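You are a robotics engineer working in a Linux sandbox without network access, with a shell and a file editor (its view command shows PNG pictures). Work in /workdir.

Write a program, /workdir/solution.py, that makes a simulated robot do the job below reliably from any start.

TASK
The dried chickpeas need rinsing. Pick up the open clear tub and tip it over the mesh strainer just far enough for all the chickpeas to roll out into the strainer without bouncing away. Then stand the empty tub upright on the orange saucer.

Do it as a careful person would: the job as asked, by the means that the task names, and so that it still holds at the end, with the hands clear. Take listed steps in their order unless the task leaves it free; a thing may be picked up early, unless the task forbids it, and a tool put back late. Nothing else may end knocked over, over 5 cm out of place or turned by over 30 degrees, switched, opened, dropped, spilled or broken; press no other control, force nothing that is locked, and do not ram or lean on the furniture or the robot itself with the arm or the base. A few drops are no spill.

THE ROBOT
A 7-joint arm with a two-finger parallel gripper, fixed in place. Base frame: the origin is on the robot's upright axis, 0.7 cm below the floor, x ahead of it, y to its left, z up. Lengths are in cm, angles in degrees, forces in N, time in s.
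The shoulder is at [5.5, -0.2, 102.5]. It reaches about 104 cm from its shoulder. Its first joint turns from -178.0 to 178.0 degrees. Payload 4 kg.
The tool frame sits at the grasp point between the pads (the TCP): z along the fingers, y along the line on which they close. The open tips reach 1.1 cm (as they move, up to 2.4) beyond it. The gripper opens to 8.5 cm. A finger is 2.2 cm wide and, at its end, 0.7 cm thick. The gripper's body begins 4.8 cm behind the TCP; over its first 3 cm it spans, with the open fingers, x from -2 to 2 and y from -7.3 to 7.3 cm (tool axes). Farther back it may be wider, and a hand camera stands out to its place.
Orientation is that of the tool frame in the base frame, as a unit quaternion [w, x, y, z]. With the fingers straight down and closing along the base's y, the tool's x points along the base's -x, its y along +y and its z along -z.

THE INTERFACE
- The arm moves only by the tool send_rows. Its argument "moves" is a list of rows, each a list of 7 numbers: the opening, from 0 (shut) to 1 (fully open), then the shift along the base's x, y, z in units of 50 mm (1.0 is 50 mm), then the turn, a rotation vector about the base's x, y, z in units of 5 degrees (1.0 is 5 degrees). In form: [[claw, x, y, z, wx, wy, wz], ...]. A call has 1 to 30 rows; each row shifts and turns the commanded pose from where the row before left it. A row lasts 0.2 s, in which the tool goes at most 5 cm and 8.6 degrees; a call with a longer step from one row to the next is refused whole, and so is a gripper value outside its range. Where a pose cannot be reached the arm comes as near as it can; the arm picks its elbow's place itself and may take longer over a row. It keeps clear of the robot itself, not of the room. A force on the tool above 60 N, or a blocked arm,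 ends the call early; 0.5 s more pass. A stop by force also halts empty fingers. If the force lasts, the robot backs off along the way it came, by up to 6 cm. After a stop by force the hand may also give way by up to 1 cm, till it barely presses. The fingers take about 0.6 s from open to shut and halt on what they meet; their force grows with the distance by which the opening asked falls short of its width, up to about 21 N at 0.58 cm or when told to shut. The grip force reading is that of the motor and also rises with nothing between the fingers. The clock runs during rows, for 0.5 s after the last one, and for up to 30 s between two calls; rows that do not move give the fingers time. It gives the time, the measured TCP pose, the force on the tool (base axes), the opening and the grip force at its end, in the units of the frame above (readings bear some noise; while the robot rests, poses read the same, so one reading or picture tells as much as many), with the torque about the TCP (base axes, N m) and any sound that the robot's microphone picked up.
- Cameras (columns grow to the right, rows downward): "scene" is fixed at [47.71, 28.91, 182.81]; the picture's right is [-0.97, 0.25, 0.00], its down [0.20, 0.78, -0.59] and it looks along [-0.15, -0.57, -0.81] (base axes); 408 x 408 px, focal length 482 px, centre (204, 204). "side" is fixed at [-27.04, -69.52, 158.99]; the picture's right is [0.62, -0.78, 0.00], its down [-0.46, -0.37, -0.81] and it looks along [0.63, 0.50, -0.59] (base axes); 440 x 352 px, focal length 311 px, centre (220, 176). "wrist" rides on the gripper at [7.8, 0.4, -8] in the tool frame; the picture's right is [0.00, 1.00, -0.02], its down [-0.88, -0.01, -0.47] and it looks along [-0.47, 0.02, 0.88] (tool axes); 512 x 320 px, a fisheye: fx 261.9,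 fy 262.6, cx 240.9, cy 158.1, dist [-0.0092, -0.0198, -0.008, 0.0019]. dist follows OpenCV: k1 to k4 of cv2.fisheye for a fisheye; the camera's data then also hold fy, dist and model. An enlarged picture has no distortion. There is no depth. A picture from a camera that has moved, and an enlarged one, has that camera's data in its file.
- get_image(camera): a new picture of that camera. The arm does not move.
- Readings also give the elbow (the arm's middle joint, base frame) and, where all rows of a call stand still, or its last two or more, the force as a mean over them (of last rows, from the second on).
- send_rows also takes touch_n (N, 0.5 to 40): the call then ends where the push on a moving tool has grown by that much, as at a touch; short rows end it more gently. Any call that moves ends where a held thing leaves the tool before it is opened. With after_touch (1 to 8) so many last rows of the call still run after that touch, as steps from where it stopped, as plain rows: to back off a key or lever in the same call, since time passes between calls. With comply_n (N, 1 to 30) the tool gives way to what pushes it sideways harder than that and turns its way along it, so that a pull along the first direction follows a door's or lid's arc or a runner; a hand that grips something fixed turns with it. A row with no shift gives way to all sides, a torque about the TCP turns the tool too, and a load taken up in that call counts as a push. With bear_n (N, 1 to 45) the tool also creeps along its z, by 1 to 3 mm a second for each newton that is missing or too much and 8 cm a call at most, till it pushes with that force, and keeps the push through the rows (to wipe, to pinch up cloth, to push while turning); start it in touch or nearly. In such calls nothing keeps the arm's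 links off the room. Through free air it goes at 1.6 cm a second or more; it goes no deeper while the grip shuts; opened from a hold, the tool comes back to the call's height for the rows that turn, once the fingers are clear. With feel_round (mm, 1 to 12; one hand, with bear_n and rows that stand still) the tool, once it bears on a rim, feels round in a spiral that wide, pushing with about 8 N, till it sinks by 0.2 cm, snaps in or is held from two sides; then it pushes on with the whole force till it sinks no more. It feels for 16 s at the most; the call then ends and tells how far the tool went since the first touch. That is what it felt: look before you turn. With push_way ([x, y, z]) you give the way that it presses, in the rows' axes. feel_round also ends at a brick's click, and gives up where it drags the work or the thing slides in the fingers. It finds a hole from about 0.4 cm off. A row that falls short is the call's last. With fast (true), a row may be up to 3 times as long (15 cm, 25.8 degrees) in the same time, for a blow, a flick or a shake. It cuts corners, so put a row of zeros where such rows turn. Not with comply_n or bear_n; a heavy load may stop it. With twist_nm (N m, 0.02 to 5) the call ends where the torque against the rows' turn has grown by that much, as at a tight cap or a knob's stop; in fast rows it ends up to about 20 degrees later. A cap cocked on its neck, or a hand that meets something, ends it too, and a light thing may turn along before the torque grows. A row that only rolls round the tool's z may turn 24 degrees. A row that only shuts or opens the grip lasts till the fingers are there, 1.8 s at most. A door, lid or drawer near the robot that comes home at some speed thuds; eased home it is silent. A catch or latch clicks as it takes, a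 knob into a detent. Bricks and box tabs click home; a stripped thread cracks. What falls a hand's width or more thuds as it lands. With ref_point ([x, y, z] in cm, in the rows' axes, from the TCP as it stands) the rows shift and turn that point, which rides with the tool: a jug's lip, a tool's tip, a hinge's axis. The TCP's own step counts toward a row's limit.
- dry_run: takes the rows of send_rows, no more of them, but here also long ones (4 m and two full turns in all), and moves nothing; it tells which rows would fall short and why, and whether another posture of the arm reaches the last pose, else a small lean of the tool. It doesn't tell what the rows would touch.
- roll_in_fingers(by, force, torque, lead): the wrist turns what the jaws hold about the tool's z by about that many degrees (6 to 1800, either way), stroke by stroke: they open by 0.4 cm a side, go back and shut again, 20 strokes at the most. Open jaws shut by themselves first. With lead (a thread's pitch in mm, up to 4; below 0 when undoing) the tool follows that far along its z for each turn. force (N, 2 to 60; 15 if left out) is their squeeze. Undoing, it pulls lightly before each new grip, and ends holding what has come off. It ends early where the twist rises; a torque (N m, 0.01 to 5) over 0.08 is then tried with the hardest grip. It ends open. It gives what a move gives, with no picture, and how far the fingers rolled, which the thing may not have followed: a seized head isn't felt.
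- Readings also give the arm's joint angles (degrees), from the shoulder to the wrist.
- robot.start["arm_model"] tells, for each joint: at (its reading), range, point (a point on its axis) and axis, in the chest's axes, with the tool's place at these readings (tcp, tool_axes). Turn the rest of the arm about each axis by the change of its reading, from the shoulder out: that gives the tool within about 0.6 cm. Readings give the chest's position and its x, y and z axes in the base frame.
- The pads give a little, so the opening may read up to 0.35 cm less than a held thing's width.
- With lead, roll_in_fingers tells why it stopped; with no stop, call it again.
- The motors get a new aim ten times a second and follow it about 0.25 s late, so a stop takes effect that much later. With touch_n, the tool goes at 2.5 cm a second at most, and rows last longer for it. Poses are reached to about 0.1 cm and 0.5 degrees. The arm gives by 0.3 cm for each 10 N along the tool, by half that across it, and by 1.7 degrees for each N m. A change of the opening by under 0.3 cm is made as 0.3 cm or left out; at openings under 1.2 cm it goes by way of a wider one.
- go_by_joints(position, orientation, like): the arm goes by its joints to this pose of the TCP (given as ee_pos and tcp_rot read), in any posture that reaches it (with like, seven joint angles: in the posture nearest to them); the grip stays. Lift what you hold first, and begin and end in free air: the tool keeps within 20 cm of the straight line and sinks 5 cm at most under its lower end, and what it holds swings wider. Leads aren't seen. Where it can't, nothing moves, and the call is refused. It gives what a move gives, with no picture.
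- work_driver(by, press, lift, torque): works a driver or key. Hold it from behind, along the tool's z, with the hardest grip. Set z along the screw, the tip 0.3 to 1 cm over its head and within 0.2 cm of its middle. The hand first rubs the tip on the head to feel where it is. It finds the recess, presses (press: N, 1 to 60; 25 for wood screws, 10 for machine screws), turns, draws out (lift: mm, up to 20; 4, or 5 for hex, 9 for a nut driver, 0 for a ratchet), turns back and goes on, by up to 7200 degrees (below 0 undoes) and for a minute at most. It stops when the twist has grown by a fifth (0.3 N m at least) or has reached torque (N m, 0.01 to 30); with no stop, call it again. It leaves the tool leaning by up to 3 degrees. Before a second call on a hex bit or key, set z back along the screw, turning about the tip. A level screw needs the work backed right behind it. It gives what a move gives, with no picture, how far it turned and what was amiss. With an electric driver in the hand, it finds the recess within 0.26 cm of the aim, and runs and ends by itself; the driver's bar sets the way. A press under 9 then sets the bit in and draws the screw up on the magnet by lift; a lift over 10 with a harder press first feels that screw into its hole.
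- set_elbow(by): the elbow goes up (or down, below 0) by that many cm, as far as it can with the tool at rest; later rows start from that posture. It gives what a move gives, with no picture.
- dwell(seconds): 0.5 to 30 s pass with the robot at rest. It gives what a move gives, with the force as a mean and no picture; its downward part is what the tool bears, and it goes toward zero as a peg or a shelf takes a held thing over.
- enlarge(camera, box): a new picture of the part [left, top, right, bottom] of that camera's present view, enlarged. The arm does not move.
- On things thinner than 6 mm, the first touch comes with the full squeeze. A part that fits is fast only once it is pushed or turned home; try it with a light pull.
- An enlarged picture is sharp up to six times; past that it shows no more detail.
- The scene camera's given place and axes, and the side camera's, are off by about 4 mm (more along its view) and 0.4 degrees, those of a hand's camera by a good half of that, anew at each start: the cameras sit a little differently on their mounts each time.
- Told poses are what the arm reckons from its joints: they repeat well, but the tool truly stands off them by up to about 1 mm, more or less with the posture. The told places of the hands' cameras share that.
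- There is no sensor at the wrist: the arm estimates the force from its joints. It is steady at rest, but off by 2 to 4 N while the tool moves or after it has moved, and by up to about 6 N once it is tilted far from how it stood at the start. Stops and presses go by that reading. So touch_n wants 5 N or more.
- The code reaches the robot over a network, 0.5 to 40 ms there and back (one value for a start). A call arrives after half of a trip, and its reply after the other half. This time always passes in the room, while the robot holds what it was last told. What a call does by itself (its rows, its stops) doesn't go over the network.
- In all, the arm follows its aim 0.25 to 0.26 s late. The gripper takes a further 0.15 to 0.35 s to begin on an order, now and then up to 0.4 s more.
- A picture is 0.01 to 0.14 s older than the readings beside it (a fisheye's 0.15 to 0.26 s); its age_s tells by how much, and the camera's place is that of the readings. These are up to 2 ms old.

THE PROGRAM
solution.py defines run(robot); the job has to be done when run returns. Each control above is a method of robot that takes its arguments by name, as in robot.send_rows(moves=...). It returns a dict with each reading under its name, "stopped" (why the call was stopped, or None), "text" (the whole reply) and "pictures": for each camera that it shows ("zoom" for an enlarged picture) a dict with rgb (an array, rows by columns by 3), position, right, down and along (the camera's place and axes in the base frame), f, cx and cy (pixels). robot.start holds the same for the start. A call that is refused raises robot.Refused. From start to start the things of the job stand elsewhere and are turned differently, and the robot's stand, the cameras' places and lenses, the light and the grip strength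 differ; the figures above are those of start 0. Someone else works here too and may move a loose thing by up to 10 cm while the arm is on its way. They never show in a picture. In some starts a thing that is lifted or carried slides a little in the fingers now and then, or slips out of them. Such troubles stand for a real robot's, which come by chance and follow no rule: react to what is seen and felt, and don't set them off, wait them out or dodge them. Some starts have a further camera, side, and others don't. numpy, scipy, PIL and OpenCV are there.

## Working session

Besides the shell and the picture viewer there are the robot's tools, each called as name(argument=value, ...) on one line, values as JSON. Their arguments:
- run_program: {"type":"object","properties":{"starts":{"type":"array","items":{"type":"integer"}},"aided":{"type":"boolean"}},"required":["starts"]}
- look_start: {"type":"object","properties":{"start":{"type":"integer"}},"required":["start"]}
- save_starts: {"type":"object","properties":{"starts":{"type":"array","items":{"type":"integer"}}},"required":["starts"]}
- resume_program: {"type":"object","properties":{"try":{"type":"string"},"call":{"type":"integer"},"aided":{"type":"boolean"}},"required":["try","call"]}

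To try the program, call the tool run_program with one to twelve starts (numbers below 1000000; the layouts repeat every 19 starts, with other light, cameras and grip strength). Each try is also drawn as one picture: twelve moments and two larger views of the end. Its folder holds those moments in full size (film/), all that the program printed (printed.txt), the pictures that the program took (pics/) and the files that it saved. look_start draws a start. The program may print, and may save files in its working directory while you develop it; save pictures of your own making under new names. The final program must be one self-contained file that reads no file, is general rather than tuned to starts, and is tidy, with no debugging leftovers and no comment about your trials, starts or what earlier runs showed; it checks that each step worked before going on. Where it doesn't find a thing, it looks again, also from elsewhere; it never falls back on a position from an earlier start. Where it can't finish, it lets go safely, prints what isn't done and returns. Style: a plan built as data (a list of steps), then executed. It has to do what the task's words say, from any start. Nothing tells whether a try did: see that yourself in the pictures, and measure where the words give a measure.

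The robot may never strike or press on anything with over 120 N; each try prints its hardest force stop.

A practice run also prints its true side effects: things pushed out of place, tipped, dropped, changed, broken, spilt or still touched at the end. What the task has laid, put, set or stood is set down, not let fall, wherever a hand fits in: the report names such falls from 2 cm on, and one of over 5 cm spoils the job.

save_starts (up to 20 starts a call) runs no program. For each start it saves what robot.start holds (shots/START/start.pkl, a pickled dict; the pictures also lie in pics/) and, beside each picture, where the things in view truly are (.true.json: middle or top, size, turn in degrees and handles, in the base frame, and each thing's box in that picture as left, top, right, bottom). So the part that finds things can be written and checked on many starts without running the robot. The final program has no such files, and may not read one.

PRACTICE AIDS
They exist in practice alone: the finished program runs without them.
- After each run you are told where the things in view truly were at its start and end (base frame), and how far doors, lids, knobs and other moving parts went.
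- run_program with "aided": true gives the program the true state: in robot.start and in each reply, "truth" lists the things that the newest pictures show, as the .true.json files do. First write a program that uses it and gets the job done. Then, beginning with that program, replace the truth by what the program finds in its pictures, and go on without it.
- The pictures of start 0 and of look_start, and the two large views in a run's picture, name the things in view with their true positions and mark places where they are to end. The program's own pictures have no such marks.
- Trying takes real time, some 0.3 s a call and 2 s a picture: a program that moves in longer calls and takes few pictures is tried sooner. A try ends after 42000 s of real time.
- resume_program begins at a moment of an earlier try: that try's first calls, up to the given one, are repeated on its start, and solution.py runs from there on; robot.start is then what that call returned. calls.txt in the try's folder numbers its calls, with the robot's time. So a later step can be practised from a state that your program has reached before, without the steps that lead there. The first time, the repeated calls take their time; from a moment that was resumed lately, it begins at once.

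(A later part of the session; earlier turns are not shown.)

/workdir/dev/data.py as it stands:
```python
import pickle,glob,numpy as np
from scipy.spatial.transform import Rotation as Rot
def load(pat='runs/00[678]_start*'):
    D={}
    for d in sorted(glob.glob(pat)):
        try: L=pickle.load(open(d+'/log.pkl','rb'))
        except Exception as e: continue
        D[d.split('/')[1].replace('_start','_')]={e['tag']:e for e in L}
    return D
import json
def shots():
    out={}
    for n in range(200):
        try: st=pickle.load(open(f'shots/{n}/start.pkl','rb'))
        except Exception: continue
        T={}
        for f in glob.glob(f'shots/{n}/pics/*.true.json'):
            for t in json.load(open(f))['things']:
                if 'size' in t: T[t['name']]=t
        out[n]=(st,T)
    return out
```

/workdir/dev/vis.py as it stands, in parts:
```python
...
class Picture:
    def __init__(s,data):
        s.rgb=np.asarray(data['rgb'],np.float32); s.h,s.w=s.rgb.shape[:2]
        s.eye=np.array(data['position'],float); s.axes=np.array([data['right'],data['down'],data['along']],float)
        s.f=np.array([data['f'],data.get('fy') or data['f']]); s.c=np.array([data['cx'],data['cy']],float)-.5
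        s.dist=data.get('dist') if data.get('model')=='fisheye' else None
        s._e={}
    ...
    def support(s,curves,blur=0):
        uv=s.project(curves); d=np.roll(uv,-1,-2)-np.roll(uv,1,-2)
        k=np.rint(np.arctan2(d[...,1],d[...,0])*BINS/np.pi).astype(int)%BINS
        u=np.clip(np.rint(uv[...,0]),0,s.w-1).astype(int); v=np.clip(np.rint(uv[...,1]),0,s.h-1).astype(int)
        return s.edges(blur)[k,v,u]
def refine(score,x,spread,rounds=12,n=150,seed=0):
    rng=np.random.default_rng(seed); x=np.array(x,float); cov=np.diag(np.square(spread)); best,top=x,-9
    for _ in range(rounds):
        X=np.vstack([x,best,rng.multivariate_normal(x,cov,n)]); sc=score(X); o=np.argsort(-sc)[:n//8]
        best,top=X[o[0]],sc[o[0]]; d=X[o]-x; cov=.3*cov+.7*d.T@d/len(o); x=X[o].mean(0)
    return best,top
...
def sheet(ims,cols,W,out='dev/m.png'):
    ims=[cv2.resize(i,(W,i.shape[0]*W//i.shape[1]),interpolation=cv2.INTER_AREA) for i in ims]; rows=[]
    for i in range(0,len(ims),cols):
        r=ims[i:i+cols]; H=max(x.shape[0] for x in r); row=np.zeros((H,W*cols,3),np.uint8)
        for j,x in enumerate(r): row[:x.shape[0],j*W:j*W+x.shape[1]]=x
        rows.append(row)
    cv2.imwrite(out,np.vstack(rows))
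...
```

View /workdir/dev/m.png

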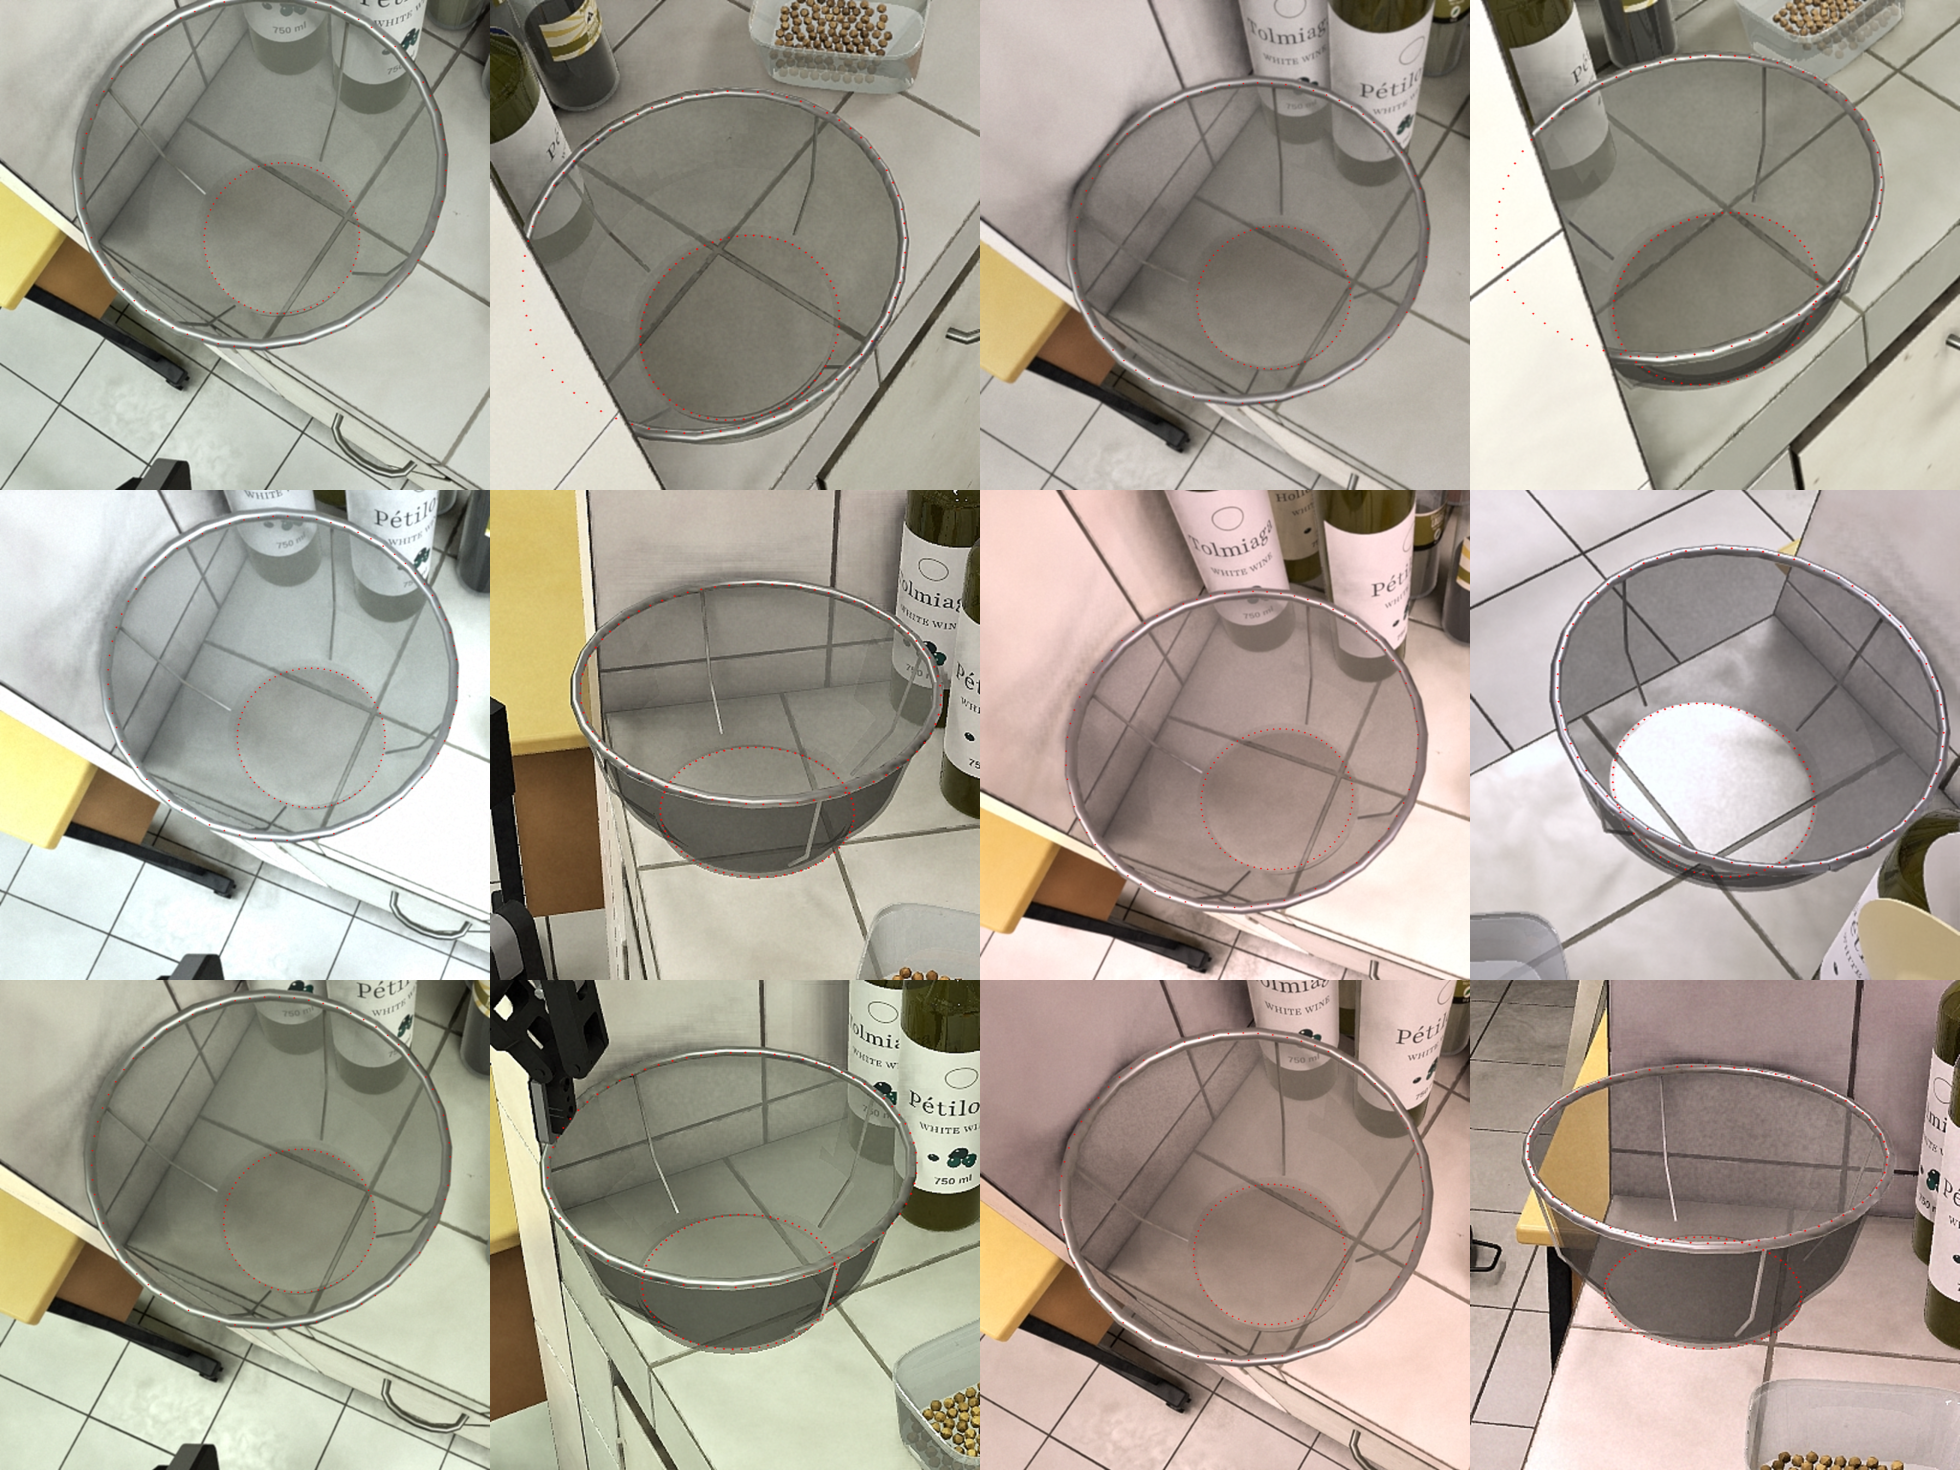

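```bash
cd /workdir && cat > dev/shape3.py <<'E'
import sys,time; sys.path.insert(0,'dev')
from data import *; from vis import *
np.set_printoptions(precision=2,suppress=True)
D=load('runs/008_start*')
t=np.arange(72)*2*np.pi/72
def curve(X): return np.stack([X[:,:1]+X[:,3:4]*np.cos(t),X[:,1:2]+X[:,3:4]*np.sin(t),X[:,2:3]+0*t],-1)
for k,L in D.items():
    T=L['v2']['T']['mesh strainer']; z0,z1=T['foot_top_z']
    ps=[Picture(L[tag]['pic']) for tag in ('v1','v2','p35') if tag in L]; x0=np.r_[T['centre'][:2],z1-.25,12.8]
    x,s=refine(lambda X:sum(p.support(curve(X),5).mean(1) for p in ps),x0,[.7,.7,.5,.3])
    x,s=refine(lambda X:sum(p.support(curve(X),3).mean(1) for p in ps),x,[.2,.2,.2,.2],rounds=20)
    T=L['v2']['T']['saucer']
    ps=[Picture(L[tag]['pic']) for tag in ('v0','v1','v2')]; y0=np.r_[T['centre'][:2],z0+1.7,7]
    y,s2=refine(lambda X:sum(p.support(curve(X),2).mean(1) for p in ps),y0,[.4,.4,.4,.1])
    y,s2=refine(lambda X:sum(p.support(curve(X),0).mean(1) for p in ps),y,[.1,.1,.2,.1])
    print(k,x[:2]-x0[:2],'z %.2f R %.2f %.2f'%(x[2]-z0,x[3],s),'saucer',y[:2]-y0[:2],'z %.2f R %.2f %.2f'%(y[2]-z0,y[3],s2))
E
python3 dev/shape3.py
```

```text
008_10 [-0.15  0.05] z 12.20 R 12.89 1.88 saucer [-0.22  0.13] z 1.35 R 7.01 2.35
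008_11 [0.34 0.12] z 11.81 R 13.01 1.57 saucer [0.02 0.21] z 1.35 R 6.94 2.53
008_12 [ 0.18 -0.15] z 12.27 R 12.97 1.47 saucer [ 0.08 -0.35] z 1.29 R 6.98 1.93
008_13 [-0.45  0.11] z 12.17 R 12.87 1.75 saucer [-0.06  0.45] z 1.10 R 6.90 2.68
008_14 [-0.21  0.2 ] z 12.21 R 12.90 1.47 saucer [0.11 0.01] z 1.04 R 6.97 2.70
008_15 [-0.1   0.18] z 12.83 R 12.82 1.78 saucer [0.   0.34] z 1.85 R 6.95 2.16
008_16 [ 0.01 -0.03] z 12.47 R 13.06 2.28 saucer [ 0.07 -0.21] z 1.68 R 7.03 2.39
008_2 [-0.2  -0.01] z 12.10 R 13.04 1.43 saucer [-0.15  0.36] z 1.31 R 6.93 2.78
008_4 [-0.17 -0.2 ] z 12.12 R 12.99 2.15 saucer [-0.23  0.08] z 1.42 R 6.93 2.38
008_6 [0.37 0.02] z 12.35 R 13.01 2.02 saucer [0.15 0.04] z 1.43 R 6.97 2.79
008_8 [ 0.06 -0.15] z 12.11 R 12.79 2.16 saucer [0.04 0.01] z 0.97 R 7.01 2.78
008_9 [-0.01  0.26] z 12.23 R 13.01 1.63 saucer [-0.2   0.12] z 1.56 R 6.96 2.51
```

```bash
cd /workdir && cat > dev/percep.py <<'E'
import cv2
import numpy as np
from scipy.ndimage import map_coordinates
from scipy.spatial.transform import Rotation

UP = np.array([0.0, 0.0, 1.0])
EDGE_BINS = 12


def grid(*axes):
    return np.stack(np.meshgrid(*axes, indexing="ij"), -1).reshape(-1, len(axes)).astype(float)


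def span(reach, step):
    return step * np.arange(-round(reach / step), round(reach / step) + 1)


def loop(half_x, half_y, height, squareness=2.0, count=48):
    """Points on a level superellipse."""
    angle = np.linspace(0, 2 * np.pi, count, endpoint=False)
    cos, sin = np.cos(angle), np.sin(angle)
    radius = (abs(cos) ** squareness + abs(sin) ** squareness) ** (-1 / squareness)
    return np.c_[half_x * radius * cos, half_y * radius * sin, np.full(count, height)]

def ring(radius,height): return loop(radius,radius,height)

TUB = np.array([loop(7.15, 5.35, 6.1, 4.9), loop(6.5, 4.85, 0.2, 4.9)])
STRAINER = np.array([ring(12.95, 12.2), ring(7.35, 0.2)])
SAUCER_RADIUS, SAUCER_HEIGHT = 6.97, 1.4


class Picture:
    def __init__(self, data):
        self.rgb = np.asarray(data["rgb"], np.float32)
        self.size = np.array(self.rgb.shape[1::-1])
        self.eye = np.array(data["position"], float)
        self.axes = np.array([data["right"], data["down"], data["along"]], float)
        self.focal = np.array([data["f"], data.get("fy", data["f"])])
        self.centre = np.array([data["cx"], data["cy"]]) - 0.5
        self.fisheye = data["dist"] if data.get("model") == "fisheye" else None
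        pixels = self.rgb.reshape(-1, 3)
        pixels = pixels[pixels.max(1) < 250]
        white = np.median(pixels[pixels.sum(1) >= np.percentile(pixels.sum(1), 40)], 0)
        self.balanced = self.rgb / np.maximum(white, 1)
        self.warmth = self.balanced[..., 0] - self.balanced[..., 2]
        self._edges = {}

    def project(self, points):
        local = (points - self.eye) @ self.axes.T
        if self.fisheye is None:
            gain = 1 / np.maximum(local[..., 2], 1e-3)
        else:
            off_axis = np.hypot(local[..., 0], local[..., 1]) + 1e-9
            angle = np.minimum(np.arctan2(off_axis, local[..., 2]), 1.5)
            gain = angle * np.polyval([*self.fisheye[::-1], 1], angle ** 2) / off_axis
        return self.centre + self.focal * local[..., :2] * gain[..., None]

    def ray(self, pixel):
        x, y = (pixel - self.centre) / self.focal
        z = 1 if self.fisheye is None else np.cos(np.hypot(x, y)) / np.sinc(np.hypot(x, y) / np.pi)
        return np.array([x, y, z]) @ self.axes / np.linalg.norm([x, y, z])

    def pixels_per_cm(self, point):
        return self.focal[0] / np.linalg.norm(point - self.eye)

    def sample(self, image, points):
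        return map_coordinates(image, np.moveaxis(self.project(points), -1, 0)[::-1], order=1)

    def edges(self, slack):
        if not self._edges:
            self._edges[0] = oriented_edges(self.rgb)
        if slack not in self._edges:
            disc = cv2.getStructuringElement(cv2.MORPH_ELLIPSE, (2 * slack + 1,) * 2)
            wide = np.array([cv2.GaussianBlur(cv2.dilate(e, disc), (0, 0), 0.6 * slack) for e in self._edges[0]])
            wide -= 0.5 * np.roll(wide, EDGE_BINS // 2, 0)
            wide[:, [0, -1]] = wide[:, :, [0, -1]] = 0.1
            self._edges[slack] = wide
        return self._edges[slack]

    def support(self, loops, slack):
        pixels = self.project(loops)
        tangent = np.roll(pixels, -1, -2) - np.roll(pixels, 1, -2)
        way = np.rint(np.arctan2(tangent[..., 1], tangent[..., 0]) * EDGE_BINS / np.pi).astype(int) % EDGE_BINS
        pixels = np.clip(np.rint(pixels), 0, self.size - 1).astype(int)
        return self.edges(int(np.clip(round(slack), 1, 12)))[way, pixels[..., 1], pixels[..., 0]].mean((-2, -1))


def oriented_edges(rgb):
    channels = np.dstack([rgb.sum(2), rgb[..., 0] - rgb[..., 2]])
    y, x = np.mgrid[-9:10, -9:10]
    responses = []
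    for angle in np.arange(EDGE_BINS) * np.pi / EDGE_BINS:
        along, across = x * np.cos(angle) + y * np.sin(angle), y * np.cos(angle) - x * np.sin(angle)
        kernel = across * np.exp(-0.5 * ((across / 1.1) ** 2 + (along / 3.5) ** 2))
        responses.append(cv2.filter2D(channels, -1, 2 * kernel / abs(kernel).sum()))
    responses = np.array(responses)
    noise = np.maximum(np.median(abs(responses[:, ::4, ::4]), (0, 1, 2)), np.float32([0.6, 0.15]))
    energy = ((responses / noise) ** 2).sum(3)
    return energy / (cv2.dilate(energy.max(0), np.ones((5, 5))) + 25)


def maximise(score, start, spread, rounds=10, count=160):
    random = np.random.default_rng(0)
    best = mean = np.array(start, float)
    covariance = np.diag(np.square(spread))
    for _ in range(rounds):
        trials = np.vstack([best, mean, random.multivariate_normal(mean, covariance, count)])
        scores = score(trials)
        elite = trials[np.argsort(-scores)[:count // 8]]
        covariance = 0.3 * covariance + 0.7 * (elite - mean).T @ (elite - mean) / len(elite)
        best, mean = elite[0], elite.mean(0)
    return best, scores.max()


def search(score, candidates, spread, slacks, keep=4):
    spread = np.array(spread, float)
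    scores = np.concatenate([score(candidates[i:i + 2000], slacks[0]) for i in range(0, len(candidates), 2000)])
    results = []
    for _ in range(min(keep, len(candidates))):
        best = candidates[scores.argmax()]
        scores[(abs(candidates - best) <= 3 * spread + 1e-6).all(1)] = -np.inf
        for slack in slacks:
            best, value = maximise(lambda trials: score(trials, slack), best, spread * slack / slacks[0])
        results.append((best, value))
    search.all=results
    return max(results, key=lambda result: result[1])


def stand(shape, places):
    """The shape's points when it stands at each place (x, y, z, yaw, scale)."""
    turns = Rotation.from_rotvec(np.radians(places[:, 3:4]) * UP).as_matrix() * places[:, 4, None, None]
    points = shape.reshape(-1, 3) @ turns.transpose(0, 2, 1) + places[:, None, :3]
    return points.reshape(-1, *shape.shape)


def outline_score(pictures, shape, near):
    def score(places, slack):
        loops = stand(shape, places)
        return np.mean([p.support(loops, slack * p.pixels_per_cm(near[:3])) for p in pictures], 0)
    return score


def saucer_score(picture):
    def score(places, slack):
        rings = np.array([ring(SAUCER_RADIUS + way * slack, SAUCER_HEIGHT) for way in (-1, 1)])
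        warmth = picture.sample(picture.warmth, stand(rings, places))
        step = warmth[:, 0] - warmth[:, 1]
        return (step / (abs(step) + 0.15)).mean(1)
    return score


def find_saucer(picture):
    orange = (picture.warmth > 0.38) & (picture.balanced[..., 0] - picture.balanced[..., 1] > 0.15 * picture.warmth)
    count, labels, stats, middles = cv2.connectedComponentsWithStats(cv2.morphologyEx(orange.astype(np.uint8), cv2.MORPH_CLOSE, np.ones((5, 5))))
    results = [(None, 0)]
    for label in 1 + np.argsort(-stats[1:, cv2.CC_STAT_AREA])[:4]:
        distance = 2 * SAUCER_RADIUS * picture.focal[0] / stats[label, 2:4].max()
        ray = picture.ray(middles[label])
        guesses = np.array([[*(picture.eye + ray * distance * k - UP * SAUCER_HEIGHT + [x, y, 0]), 0, 1]
                            for k, x, y in grid(np.linspace(0.7, 1.3, 13), span(3, 1), span(3, 1))])
        if np.hypot(*guesses[:, :2].mean(0)) < 130:
            results.append(search(saucer_score(picture), guesses, [1, 1, 1.5, 0, 0], (0.8, 0.3), keep=1))
    find_saucer.all=results
    return max(results, key=lambda result: result[1])


def find_peas(pictures, near, reach):
    spots = near[:3] + grid(span(reach, 1), span(reach, 1), [0.6])
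    patch = grid(span(2, 1), span(2, 1), [0])
    scores = []
    for picture in pictures:
        grain = np.sqrt(np.maximum(cv2.cornerMinEigenVal(picture.balanced[..., 2].copy(), 7), 0))
        speckle = grain * np.clip(cv2.blur(picture.warmth, (7, 7)) / 0.15, 0, 1)
        scores.append(np.percentile(picture.sample(speckle, spots[:, None] + patch), 30, axis=1))
    scores = np.mean(scores, 0)
    best = spots[scores.argmax()]
    weights = (scores > 0.5 * scores.max()) * (np.linalg.norm(spots - best, axis=1) < 8) + 1e-12
    find_peas.second=scores[np.linalg.norm(spots - best, axis=1) > 12].max()
    return np.average(spots, 0, weights) - 0.6 * UP, scores.max()
E
cat > dev/ev1.py <<'E'
import sys,time; sys.path.insert(0,'dev')
from data import *; from percep import *
np.set_printoptions(precision=2,suppress=True,linewidth=200)
def base(t): return np.r_[t['centre'][:2],t['foot_top_z'][0]]
def ev(name,pic,T):
    p=Picture(pic); t0=time.time(); sa,s=find_saucer(p); sec=sorted([r[1] for r in find_saucer.all])[-2]
    pe,s2=find_peas([p],sa,55)
    print(name,'saucer',sa[:3]-base(T['saucer']),'%.2f %.2f'%(s,sec),'peas',pe-base(T['food tub']),'%.3f %.3f'%(s2,find_peas.second),'%.1fs'%(time.time()-t0))
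for n,(st,T) in shots().items(): ev(n,st['pictures']['scene'],T)
for k,L in load('runs/00[78]*').items():
    for t in ('v1','v2'): ev(k+t,L[t]['pic'],L[t]['T'])
E
python3 dev/ev1.py
```

```text
0 saucer [-0.75  0.67  1.01] 0.75 0.00 peas [-0.32 -1.17  1.01] 0.127 0.047 0.1s
1 saucer [ 0.18 -0.21 -0.16] 0.72 0.00 peas [ 0.72  0.72 -0.16] 0.129 0.050 0.1s
2 saucer [ 0.2  -0.72 -0.55] 0.76 0.00 peas [ 1.    1.08 -0.55] 0.146 0.045 0.1s
3 saucer [ 0.    0.15 -0.12] 0.78 0.00 peas [ 0.81  1.26 -0.12] 0.210 0.063 0.1s
4 saucer [0.36 0.06 0.69] 0.75 0.17 peas [ 0.22 -0.28  0.69] 0.171 0.069 0.1s
5 saucer [ 0.41 -1.48  1.71] 0.77 0.00 peas [ 2.63 -0.68  1.71] 0.125 0.096 0.1s
6 saucer [-0.74 -0.4   0.05] 0.77 0.00 peas [-0.84  0.4   0.05] 0.250 0.156 0.1s
7 saucer [-0.74 -0.62  0.12] 0.76 0.16 peas [1.12 0.37 0.12] 0.164 0.148 0.1s
8 saucer [-0.23  0.46  0.25] 0.77 0.28 peas [ 2.3  -0.12  0.25] 0.167 0.146 0.1s
9 saucer [-0.12  0.26  0.67] 0.75 0.00 peas [1.32 0.74 0.67] 0.235 0.071 0.1s
10 saucer [1.01 0.32 0.77] 0.75 0.00 peas [ 1.81 -1.48  0.77] 0.190 0.060 0.1s
11 saucer [0.32 0.35 0.19] 0.69 0.00 peas [ 0.55 -2.14  0.19] 0.122 0.076 0.1s
12 saucer [ 0.55 -0.74 -0.69] 0.75 0.29 peas [ 1.78  1.34 -0.69] 0.243 0.156 0.1s
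13 saucer [ 0.94 -1.08  0.73] 0.73 0.00 peas [ 1.39 -2.07  0.73] 0.126 0.062 0.1s
14 saucer [-0.3   0.61 -0.1 ] 0.76 0.23 peas [ 0.63  1.77 -0.1 ] 0.175 0.152 0.1s
15 saucer [0.03 0.76 0.02] 0.79 0.14 peas [27.61  7.8   0.02] 0.175 0.138 0.1s
16 saucer [-0.32  0.62  0.3 ] 0.77 0.00 peas [ 0.48 -0.28  0.3 ] 0.195 0.035 0.1s
17 saucer [ 0.44 -0.94  1.74] 0.74 0.24 peas [ 2.94 -1.14  1.74] 0.156 0.153 0.1s
18 saucer [-0.74  1.19  0.91] 0.72 0.00 peas [-1.94 -1.01  0.91] 0.156 0.040 0.1s
19 saucer [-0.35 -0.62  0.78] 0.77 0.25 peas [ 0.85 -0.14  0.78] 0.202 0.153 0.1s
20 saucer [ 0.14  0.23 -0.27] 0.81 0.00 peas [-0.58  1.47 -0.27] 0.318 0.064 0.1s
21 saucer [-0.15  0.14  0.35] 0.77 0.00 peas [0.65 1.94 0.35] 0.133 0.122 0.1s
22 saucer [0.23 1.07 0.3 ] 0.74 0.20 peas [1.16 0.99 0.3 ] 0.248 0.099 0.1s
23 saucer [-0.42 -0.81  0.02] 0.76 0.00 peas [-0.41 -0.42  0.02] 0.227 0.085 0.1s
24 saucer [-0.38 -0.27  0.41] 0.78 0.16 peas [1.72 0.03 0.41] 0.174 0.137 0.1s
25 saucer [0.13 0.31 0.13] 0.77 0.21 peas [-0.1   0.87  0.13] 0.224 0.142 0.1s
26 saucer [ 0.12  0.41 -0.16] 0.76 0.23 peas [ 1.81  0.3  -0.16] 0.153 0.146 0.1s
27 saucer [0.97 0.36 0.63] 0.76 0.18 peas [ 2.47 -0.94  0.63] 0.207 0.128 0.1s
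28 saucer [ 0.46 -0.39  0.01] 0.79 0.32 peas [39.68 -1.32  0.01] 0.145 0.114 0.1s
29 saucer [ 0.16 -1.14  0.32] 0.80 0.14 peas [ 1.5  -1.32  0.32] 0.209 0.125 0.1s
30 saucer [-0.47 -1.85 -0.02] 0.74 0.13 peas [-0.38 -2.54 -0.02] 0.121 0.063 0.1s
31 saucer [-0.3  -0.58 -0.84] 0.76 0.13 peas [ 0.12  1.26 -0.84] 0.134 0.088 0.1s
32 saucer [-0.64 -0.38 -0.12] 0.72 0.00 peas [-0.39 -1.82 -0.12] 0.219 0.041 0.1s
33 saucer [-0.69 -0.46  0.43] 0.76 0.00 peas [-0.84  1.54  0.43] 0.179 0.046 0.1s
34 saucer [-0.06 -0.2  -0.55] 0.75 0.24 peas [ 0.04  1.1  -0.55] 0.152 0.120 0.1s
35 saucer [ 0.81  0.6  -0.21] 0.75 0.25 peas [ 2.11  0.7  -0.21] 0.128 0.092 0.1s
36 saucer [ 0.35 -0.77  0.22] 0.77 0.20 peas [ 1.86 -1.11  0.22] 0.228 0.117 0.1s
37 saucer [-0.57  0.64  0.27] 0.76 0.00 peas [-1.77  1.44  0.27] 0.254 0.085 0.1s
007_0v1 saucer [ 0.73  0.48 -0.1 ] 0.73 0.14 peas [ 1.63 -0.22 -0.1 ] 0.096 0.029 0.1s
007_0v2 saucer [ 0.15 -0.2  -0.36] 0.58 0.00 peas [ 1.5  -1.03 -0.36] 0.105 0.018 0.1s
007_1v1 saucer [-0.04  0.45  0.22] 0.77 0.31 peas [-1.19  1.11  0.22] 0.123 0.020 0.1s
007_1v2 saucer [ 0.06 -0.    0.09] 0.80 0.20 peas [-0.83  0.67  0.09] 0.143 0.016 0.1s
007_3v1 saucer [-0.34  0.15  0.29] 0.70 0.13 peas [0.61 0.92 0.29] 0.084 0.021 0.1s
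007_3v2 saucer [-0.28  0.14  0.41] 0.73 0.00 peas [0.53 1.2  0.41] 0.086 0.009 0.1s
007_7v1 saucer [0.09 0.39 0.51] 0.75 0.25 peas [ 0.92 -0.64  0.51] 0.120 0.073 0.1s
007_7v2 saucer [ -9.87  -9.52 -16.32] 0.32 0.00 peas [  5.17  -1.89 -16.32] 0.145 0.029 0.1s
008_10v1 saucer [-0.12  0.22  0.12] 0.74 0.14 peas [ 0.94 -0.54  0.12] 0.109 0.023 0.1s
008_10v2 saucer [-0.16 -0.15  0.07] 0.57 0.00 peas [ 1.06 -0.18  0.07] 0.129 0.052 0.1s
008_11v1 saucer [ 0.04  0.19 -0.14] 0.71 0.13 peas [-0.13 -1.68 -0.14] 0.064 0.053 0.1s
008_11v2 saucer [ 0.09 -0.02 -0.25] 0.59 0.00 peas [-0.76 -1.1  -0.25] 0.085 0.045 0.1s
008_12v1 saucer [ 0.47 -0.03  0.02] 0.76 0.18 peas [0.44 0.21 0.02] 0.103 0.024 0.1s
008_12v2 saucer [ 0.22 -0.3   0.44] 0.43 0.34 peas [-0.49  0.63  0.44] 0.155 0.046 0.1s
008_13v1 saucer [-0.21  0.48 -0.49] 0.68 0.28 peas [ 0.2  -0.85 -0.49] 0.083 0.048 0.1s
008_13v2 saucer [-0.11  0.36 -0.41] 0.78 0.00 peas [ 0.38 -0.97 -0.41] 0.103 0.039 0.1s
008_14v1 saucer [ 0.1   0.35 -0.15] 0.74 0.14 peas [-0.62  0.78 -0.15] 0.078 0.021 0.1s
008_14v2 saucer [ 0.08  0.16 -0.12] 0.80 0.28 peas [-1.01  0.92 -0.12] 0.129 0.042 0.2s
008_15v1 saucer [-0.14  0.68  0.44] 0.74 0.26 peas [-0.45  0.66  0.44] 0.124 0.084 0.1s
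008_15v2 saucer [0.04 0.47 0.67] 0.80 0.20 peas [-0.81  1.19  0.67] 0.151 0.072 0.1s
008_16v1 saucer [-0.06  0.62  0.71] 0.72 0.17 peas [1.6  0.24 0.71] 0.118 0.023 0.1s
008_16v2 saucer [-0.11  0.27  0.86] 0.79 0.27 peas [1.26 0.24 0.86] 0.142 0.016 0.2s
008_2v1 saucer [-0.12  0.49 -0.05] 0.73 0.27 peas [-0.7   1.19 -0.05] 0.068 0.022 0.1s
008_2v2 saucer [-0.09  0.36  0.06] 0.80 0.29 peas [-1.    1.47  0.06] 0.096 0.013 0.1s
008_4v1 saucer [0.29 0.04 0.13] 0.73 0.23 peas [-0.93 -0.88  0.13] 0.097 0.072 0.1s
008_4v2 saucer [-0.31 -0.01  0.05] 0.78 0.27 peas [-1.56 -1.21  0.05] 0.117 0.039 0.1s
008_6v1 saucer [0.45 0.51 0.54] 0.71 0.14 peas [-0.65  0.31  0.54] 0.073 0.023 0.1s
008_6v2 saucer [0.24 0.23 0.28] 0.75 0.24 peas [-1.01  0.36  0.28] 0.100 0.011 0.1s
008_8v1 saucer [-0.04  0.59  0.12] 0.76 0.19 peas [ 0.15 -0.94  0.12] 0.094 0.020 0.1s
008_8v2 saucer [ 0.08  0.15 -0.19] 0.82 0.15 peas [ 0.46 -1.05 -0.19] 0.104 0.071 0.1s
008_9v1 saucer [-0.02  0.26  0.17] 0.73 0.16 peas [ 0.87 -0.61  0.17] 0.111 0.019 0.1s
008_9v2 saucer [-0.22  0.15  0.2 ] 0.64 0.15 peas [ 0.86 -0.48  0.2 ] 0.126 0.007 0.1s
```

```bash
cd /workdir && python3 - <<'E'
import sys,time; sys.path.insert(0,'dev')
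from data import *; from percep import *
import vis
np.set_printoptions(precision=2,suppress=True,linewidth=200)
def base(t): return np.r_[t['centre'][:2],t['foot_top_z'][0]]
out=[];ims=[]
def ev(name,pic,T):
    p=Picture(pic); b=cv2.blur(p.balanced,(7,7)); P=base(T['food tub'])+grid(span(2,1),span(2,1),[.6])
    rg,rb=[np.median(p.sample(x,P)) for x in (b[...,0]-b[...,1],b[...,0]-b[...,2])]
    out.append([rg,rb,rg/rb])
    grain = np.sqrt(np.maximum(cv2.cornerMinEigenVal(p.balanced[..., 2].copy(), 7), 0))
    if name in (7,8,15,28,17,26):
        ims.append(p.rgb[...,::-1].astype(np.uint8))
        for s in (grain*np.clip((b[...,0]-b[...,2])/.15,0,1),grain*np.clip((b[...,0]-b[...,2])/.15,0,1)*np.clip((b[...,0]-b[...,1])/np.maximum(b[...,0]-b[...,2],.01)/.3,0,1)):
            ims.append(cv2.cvtColor(np.clip(s*1000,0,255).astype(np.uint8),cv2.COLOR_GRAY2BGR))
for n,(st,T) in shots().items(): ev(n,st['pictures']['scene'],T)
for k,L in load('runs/00[78]*').items(): ev(k,L['v1']['pic'],L['v1']['T'])
print(np.percentile(out,[0,5,25,50,75,100],axis=0))
vis.sheet(ims,6,320)
E
```

```text
[[-0.    0.03 -0.04]
 [ 0.04  0.09  0.24]
 [ 0.06  0.15  0.33]
 [ 0.08  0.19  0.42]
 [ 0.08  0.23  0.49]
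 [ 0.14  0.3   0.68]]
```

View /workdir/dev/m.png

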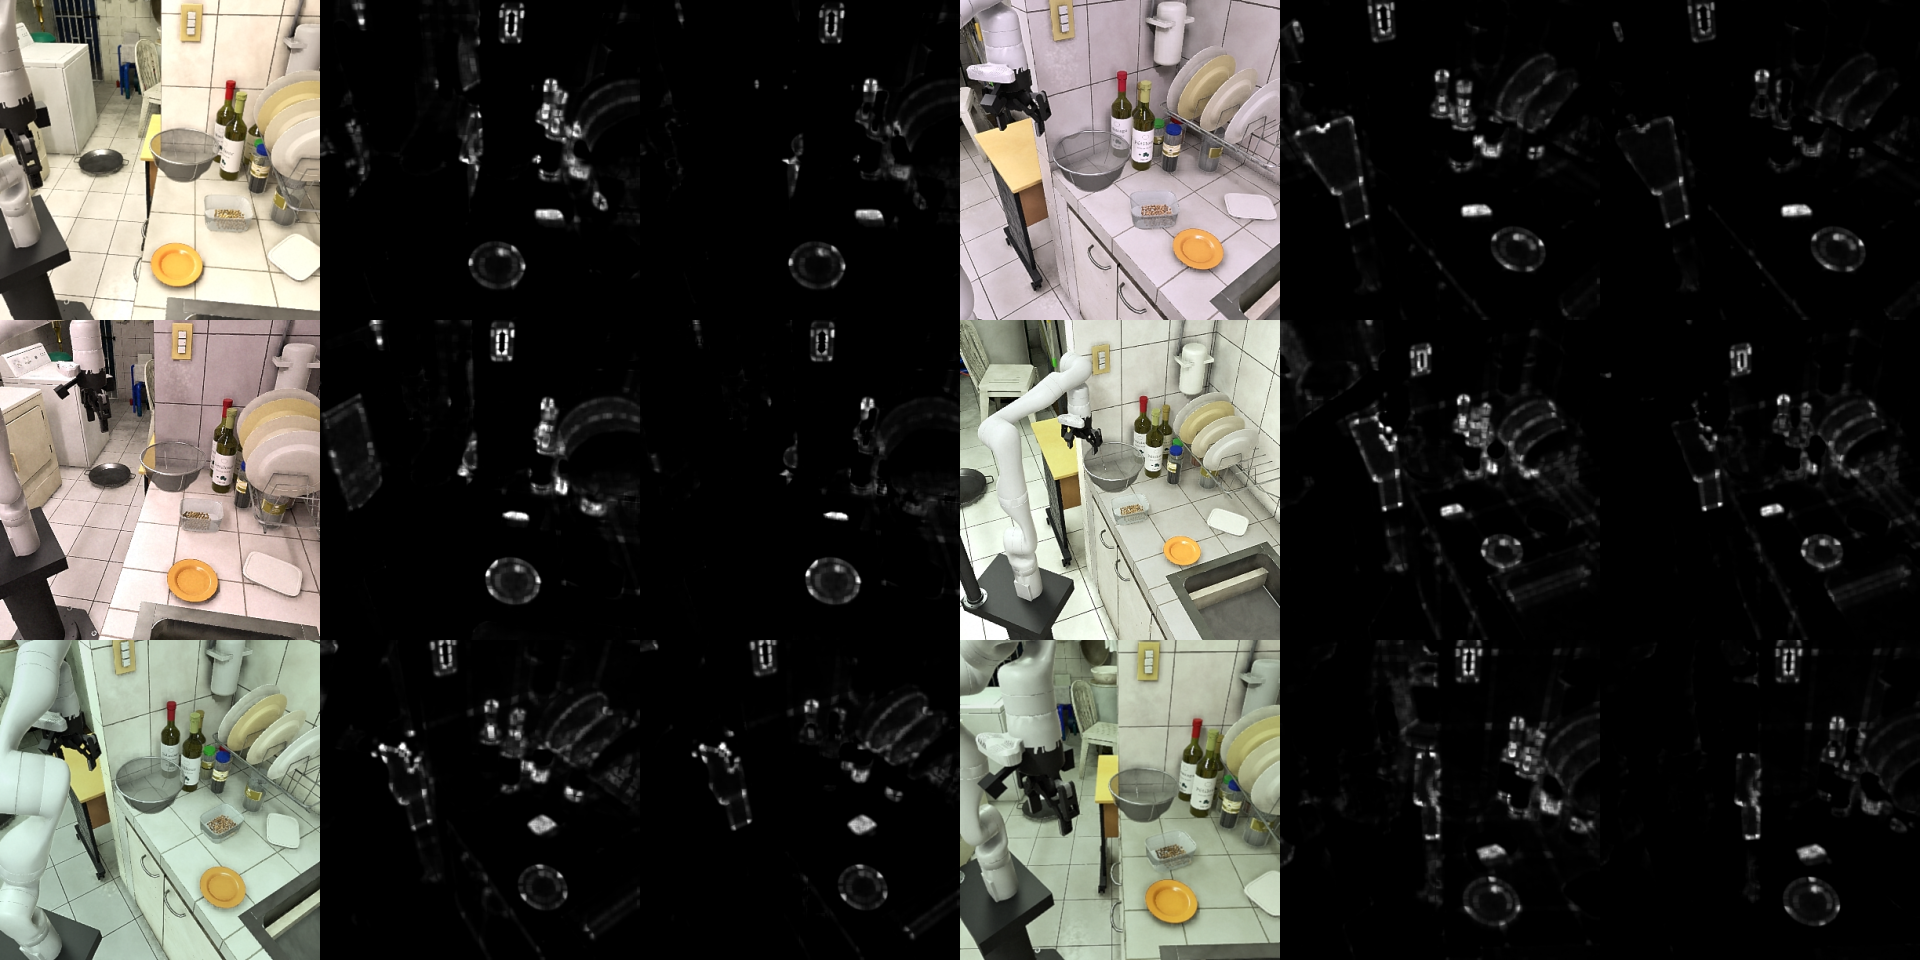

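```bash
cd /workdir && python3 - <<'E'
s=open('dev/percep.py').read()
s=s[:s.index('def find_peas')]+'''def find_peas(pictures, near, reach):
    spots = near[:3] + grid(span(reach, 1), span(reach, 1), [0])
    patch, around = grid(span(2, 1), span(2, 1), [0.7]), ring(9, 0)
    scores = 0
    for picture in pictures:
        grain = [cv2.cornerMinEigenVal(image, 7) for image in (picture.balanced.mean(2), picture.warmth)]
        speckle = abs(grain[0] * grain[1]) ** 0.25
        scores += np.median(picture.sample(speckle, spots[:, None] + patch), 1)
        scores -= picture.sample(speckle, spots[:, None] + around).mean(1)
    best = spots[scores.argmax()]
    core = (scores >= scores.max() - 0.5 * abs(scores.max())) & (np.linalg.norm(spots - best, axis=1) < 8)
    find_peas.second=scores[np.linalg.norm(spots - best, axis=1) > 12].max()/len(pictures)
    return spots[core].mean(0), scores.max()/len(pictures)


def find_tub(pictures, near, reach, heights=(0,)):
    places = near + grid(span(reach, 0.8), span(reach, 0.8), heights, np.arange(-90, 90, 7.5), [0])
    return search(outline_score(pictures, TUB, near), places, [0.5, 0.5, 0.7, 4, 0], (0.6, 0.3, 0.12))


def find_strainer(pictures, near, reach, heights=(0,)):
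    places = near + grid(span(reach, 1), span(reach, 1), heights, [0], [0])
    return search(outline_score(pictures, STRAINER[[0,0,1]], near), places, [0.7, 0.7, 0.7, 0, 0], (0.8, 0.4))
'''
open('dev/percep.py','w').write(s)
E
cat > dev/ev2.py <<'E'
import sys,time; sys.path.insert(0,'dev')
from data import *; from percep import *
np.set_printoptions(precision=2,suppress=True,linewidth=200)
def base(t): return np.r_[t['centre'][:2],t['foot_top_z'][0]]
def second(x): return max([0]+[v for b,v in search.all if np.linalg.norm(b[:2]-x[:2])>1.5 or abs((b[3]-x[3]+90)%180-90)>8])
r=[]
for n,(st,T) in shots().items():
    p=Picture(st['pictures']['scene']); sa,s=find_saucer(p); pe,s2=find_peas([p],sa,55)
    S,s3=find_strainer([p],np.r_[pe,0,1],40,(-1.5,0,1.5))
    r.append([np.linalg.norm((pe-base(T['food tub']))[:2]),s2*10,find_peas.second/s2,np.linalg.norm((S[:3]-base(T['mesh strainer']))[:2]),s3,second(S)])
print(np.percentile(r,[0,10,50,90,100],axis=0))
for k,L in load('runs/00[78]*').items():
    T=L['v1']['T']; p=Picture(L['v1']['pic']); sa,s=find_saucer(p); pe,s2=find_peas([p],sa,55); t0=time.time()
    S,s3=find_strainer([p],np.r_[pe,0,1],40,(-1.5,0,1.5))
    print(k,'peas',pe-base(T['food tub']),'%.3f %.2f'%(s2,find_peas.second/s2),'S',S[:3]-base(T['mesh strainer']),'%.2f %.2f'%(s3,second(S)),'%.1fs'%(time.time()-t0))
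    for tag in ('v1','v1_tub','v2','v2_tub','pre'):
        t0=time.time(); x,s=find_tub([Picture(L[tag]['pic'])],np.r_[pe,0,1],4)
        print('    ',tag,x[:3]-base(T['food tub']),'%.1f'%((x[3]-T['food tub']['yaw']+90)%180-90),'%.2f %.2f'%(s,second(x)),'%.1fs'%(time.time()-t0))
E
python3 dev/ev2.py
```

```text
[[ 0.42  0.59  0.35  0.19  0.42  0.  ]
 [ 1.19  0.63  0.47  0.49  0.52  0.  ]
 [ 1.99  0.89  0.63  1.03  0.6   0.39]
 [ 2.64  1.09  0.87  1.75  0.71  0.44]
 [42.57  1.31  0.95  3.3   0.79  0.54]]
007_0 peas [ 1.46 -0.51 -0.1 ] 0.057 0.55 S [0.2  0.39 0.36] 0.56 0.42 0.5s
     v1 [ 0.48  0.43 -0.67] 0.9 0.71 0.48 0.4s
     v1_tub [0.16 0.63 0.11] 1.0 0.73 0.46 0.6s
     v2 [ 0.3   0.09 -0.6 ] -1.1 0.63 0.00 0.4s
     v2_tub [ 0.31  0.05 -0.19] 0.1 0.82 0.00 0.6s
     pre [ 0.02 -0.06  0.23] -1.1 0.61 0.00 0.4s
007_1 peas [-1.04  1.34  0.22] 0.077 0.49 S [-0.24  0.34  0.24] 0.65 0.44 0.6s
     v1 [ 0.29  0.03 -0.81] -0.6 0.59 0.55 0.4s
     v1_tub [-0.21  0.34  0.24] 0.3 0.85 0.58 0.5s
     v2 [ 0.19 -0.17  0.11] -0.6 0.64 0.00 0.4s
     v2_tub [ 0.1  -0.09  0.1 ] -0.1 0.88 0.00 0.5s
     pre [0.22 0.2  0.21] -1.1 0.63 0.00 0.4s
007_3 peas [0.43 1.55 0.29] 0.068 0.48 S [-0.21 -0.2   0.05] 0.60 0.39 0.6s
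     v1 [-0.37 -0.18  0.06] 1.9 0.69 0.49 0.4s
     v1_tub [-0.32  0.17  0.54] -0.1 0.87 0.45 0.6s
     v2 [-0.25 -0.05  0.09] 0.2 0.68 0.00 0.4s
     v2_tub [-0.21 -0.05  0.27] 0.4 0.86 0.00 0.6s
     pre [ 0.05 -0.01  0.55] 0.4 0.67 0.00 0.4s
007_7 peas [ 0.86 -0.67  0.51] 0.064 0.71 S [-0.03  0.31  0.24] 0.70 0.43 0.6s
     v1 [ 0.44 -0.4  -0.47] 0.1 0.68 0.48 0.4s
     v1_tub [-0.06  0.15 -0.29] 1.1 0.73 0.47 0.6s
     v2 [-0.06  0.29  0.03] 1.8 0.70 0.38 0.4s
     v2_tub [-0.1   0.26  0.41] 0.9 0.83 0.45 0.6s
     pre [-0.06  0.14  0.59] 0.8 0.62 0.44 0.4s
008_10 peas [ 0.96 -0.59  0.12] 0.064 0.47 S [-0.24  0.04  0.22] 0.58 0.38 0.6s
     v1 [-0.34  0.13 -0.23] 0.5 0.70 0.39 0.4s
     v1_tub [-0.34  0.17 -0.19] 0.8 0.76 0.48 0.6s
     v2 [-0.19  0.12 -0.4 ] 0.1 0.60 0.00 0.4s
     v2_tub [-0.24 -0.02 -0.17] -0.1 0.87 0.00 0.6s
     pre [-0.09  0.03 -0.3 ] 0.4 0.62 0.00 0.4s
008_11 peas [-0.17 -1.62 -0.14] 0.035 0.80 S [ 0.16 -0.14 -0.1 ] 0.66 0.40 0.6s
     v1 [ 0.24 -0.04 -0.41] -1.0 0.65 0.43 0.4s
     v1_tub [-0.16  0.29  0.14] -1.7 0.68 0.42 0.6s
     v2 [ 0.1   0.14 -0.64] -1.5 0.60 0.40 0.4s
     v2_tub [ 0.04 -0.01 -0.23] 0.6 0.82 0.48 0.6s
     pre [-0.05 -0.13  0.08] -0.7 0.62 0.35 0.4s
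008_12 peas [0.34 0.08 0.02] 0.068 0.42 S [ 0.34 -0.11  0.44] 0.61 0.42 0.6s
     v1 [ 0.56 -0.59 -0.47] 1.6 0.59 0.00 0.4s
     v1_tub [0.36 0.03 0.28] 0.5 0.79 0.00 0.6s
     v2 [ 0.08 -0.5   0.25] 0.1 0.63 0.00 0.4s
     v2_tub [ 0.01 -0.36  0.28] 0.2 0.87 0.00 0.6s
     pre [-0.15  0.01  0.23] -0.4 0.63 0.44 0.4s
008_13 peas [-0.24 -0.67 -0.49] 0.052 0.65 S [-0.36  0.44 -0.14] 0.68 0.39 0.6s
     v1 [-0.48  0.51 -0.24] -2.0 0.65 0.00 0.4s
     v1_tub [-0.42  0.57 -0.06] -0.9 0.77 0.39 0.6s
     v2 [-0.34  0.41 -0.71] -0.6 0.62 0.00 0.4s
     v2_tub [-0.25  0.36 -0.16] -0.3 0.83 0.00 0.6s
     pre [0.4  0.   0.19] -1.2 0.65 0.00 0.4s
008_14 peas [-0.33  0.91 -0.15] 0.058 0.43 S [-0.03  0.27 -0.09] 0.58 0.37 0.5s
     v1 [ 0.11  0.42 -0.3 ] -0.6 0.66 0.00 0.4s
     v1_tub [-0.07  0.33 -0.23] -0.5 0.82 0.45 0.6s
     v2 [ 0.01  0.03 -0.48] 1.0 0.60 0.00 0.4s
     v2_tub [-0.03  0.11 -0.26] 0.6 0.85 0.00 0.6s
     pre [0.22 0.06 0.14] -0.4 0.59 0.43 0.4s
008_15 peas [-0.42  0.86  0.44] 0.073 0.93 S [-0.12  0.27  0.23] 0.62 0.39 0.5s
     v1 [ 0.19  0.22 -0.14] 0.5 0.63 0.00 0.4s
     v1_tub [-0.19  0.45  0.48] 0.1 0.80 0.00 0.6s
     v2 [0.02 0.24 0.81] -0.1 0.66 0.45 0.4s
     v2_tub [0.02 0.21 0.6 ] 0.4 0.87 0.00 0.6s
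     pre [-0.03 -0.31  0.78] -0.5 0.63 0.46 0.4s
008_16 peas [1.15 0.14 0.71] 0.074 0.66 S [0.08 0.03 0.71] 0.68 0.42 0.6s
     v1 [0.03 0.03 0.02] -1.0 0.62 0.36 0.4s
     v1_tub [-0.    0.24  0.5 ] -0.6 0.81 0.51 0.6s
     v2 [-0.1   0.09 -0.35] -0.6 0.59 0.00 0.4s
     v2_tub [-0.08 -0.01  0.26] -0.7 0.84 0.00 0.6s
     pre [-0.01  0.29  0.81] -0.1 0.57 0.28 0.4s
008_2 peas [-0.21  1.21 -0.05] 0.046 0.45 S [-0.29  0.11 -0.35] 0.53 0.38 0.6s
     v1 [-0.07  0.1  -0.98] -0.7 0.60 0.00 0.4s
     v1_tub [-0.33  0.47  0.08] 0.0 0.79 0.45 0.6s
     v2 [ 0.07  0.18 -0.82] -1.5 0.54 0.00 0.4s
     v2_tub [-0.25  0.2  -0.08] 0.5 0.83 0.00 0.5s
     pre [0.38 0.36 0.38] -0.2 0.53 0.37 0.4s
008_4 peas [-0.94 -0.9   0.13] 0.057 0.71 S [0.1  0.02 0.06] 0.65 0.43 0.6s
     v1 [ 0.23  0.04 -0.33] -2.0 0.65 0.50 0.4s
     v1_tub [-0.17  0.07  0.16] -0.4 0.79 0.46 0.6s
     v2 [-0.25  0.02 -0.62] 0.3 0.64 0.38 0.4s
     v2_tub [-0.36 -0.11 -0.08] 0.2 0.81 0.47 0.5s
     pre [-0.11  0.19 -0.01] -1.0 0.59 0.37 0.4s
008_6 peas [-0.8   0.47  0.54] 0.058 0.32 S [0.47 0.21 0.32] 0.67 0.43 0.6s
     v1 [0.6  0.37 0.07] 0.7 0.66 0.00 0.4s
     v1_tub [0.45 0.45 0.46] -0.5 0.80 0.00 0.6s
     v2 [0.54 0.15 0.08] -0.8 0.52 0.00 0.4s
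     v2_tub [0.4  0.06 0.24] -0.3 0.84 0.00 0.6s
     pre [-0.12  0.21 -0.1 ] 1.2 0.56 0.00 0.4s
008_8 peas [ 0.2  -0.69  0.12] 0.058 0.50 S [ 0.15  0.24 -0.21] 0.67 0.41 0.6s
     v1 [-0.03  0.32 -0.64] -0.5 0.67 0.00 0.4s
     v1_tub [-0.14  0.55  0.14] -0.7 0.79 0.00 0.6s
     v2 [ 0.01  0.1  -0.81] -1.3 0.65 0.00 0.4s
     v2_tub [ 0.01  0.12 -0.16] -0.3 0.87 0.00 0.5s
     pre [0.14 0.03 0.07] -1.5 0.66 0.00 0.4s
008_9 peas [ 0.85 -0.64  0.17] 0.067 0.30 S [-0.23  0.17 -0.05] 0.58 0.41 0.5s
     v1 [-0.26  0.56  0.48] 0.6 0.74 0.41 0.4s
     v1_tub [-0.29  0.42  0.2 ] 0.9 0.74 0.00 0.6s
     v2 [-0.34  0.17 -0.08] -0.4 0.61 0.00 0.4s
     v2_tub [-0.33  0.15  0.01] -1.2 0.84 0.00 0.5s
     pre [-0.02 -0.18  0.24] 0.3 0.63 0.00 0.4s
```

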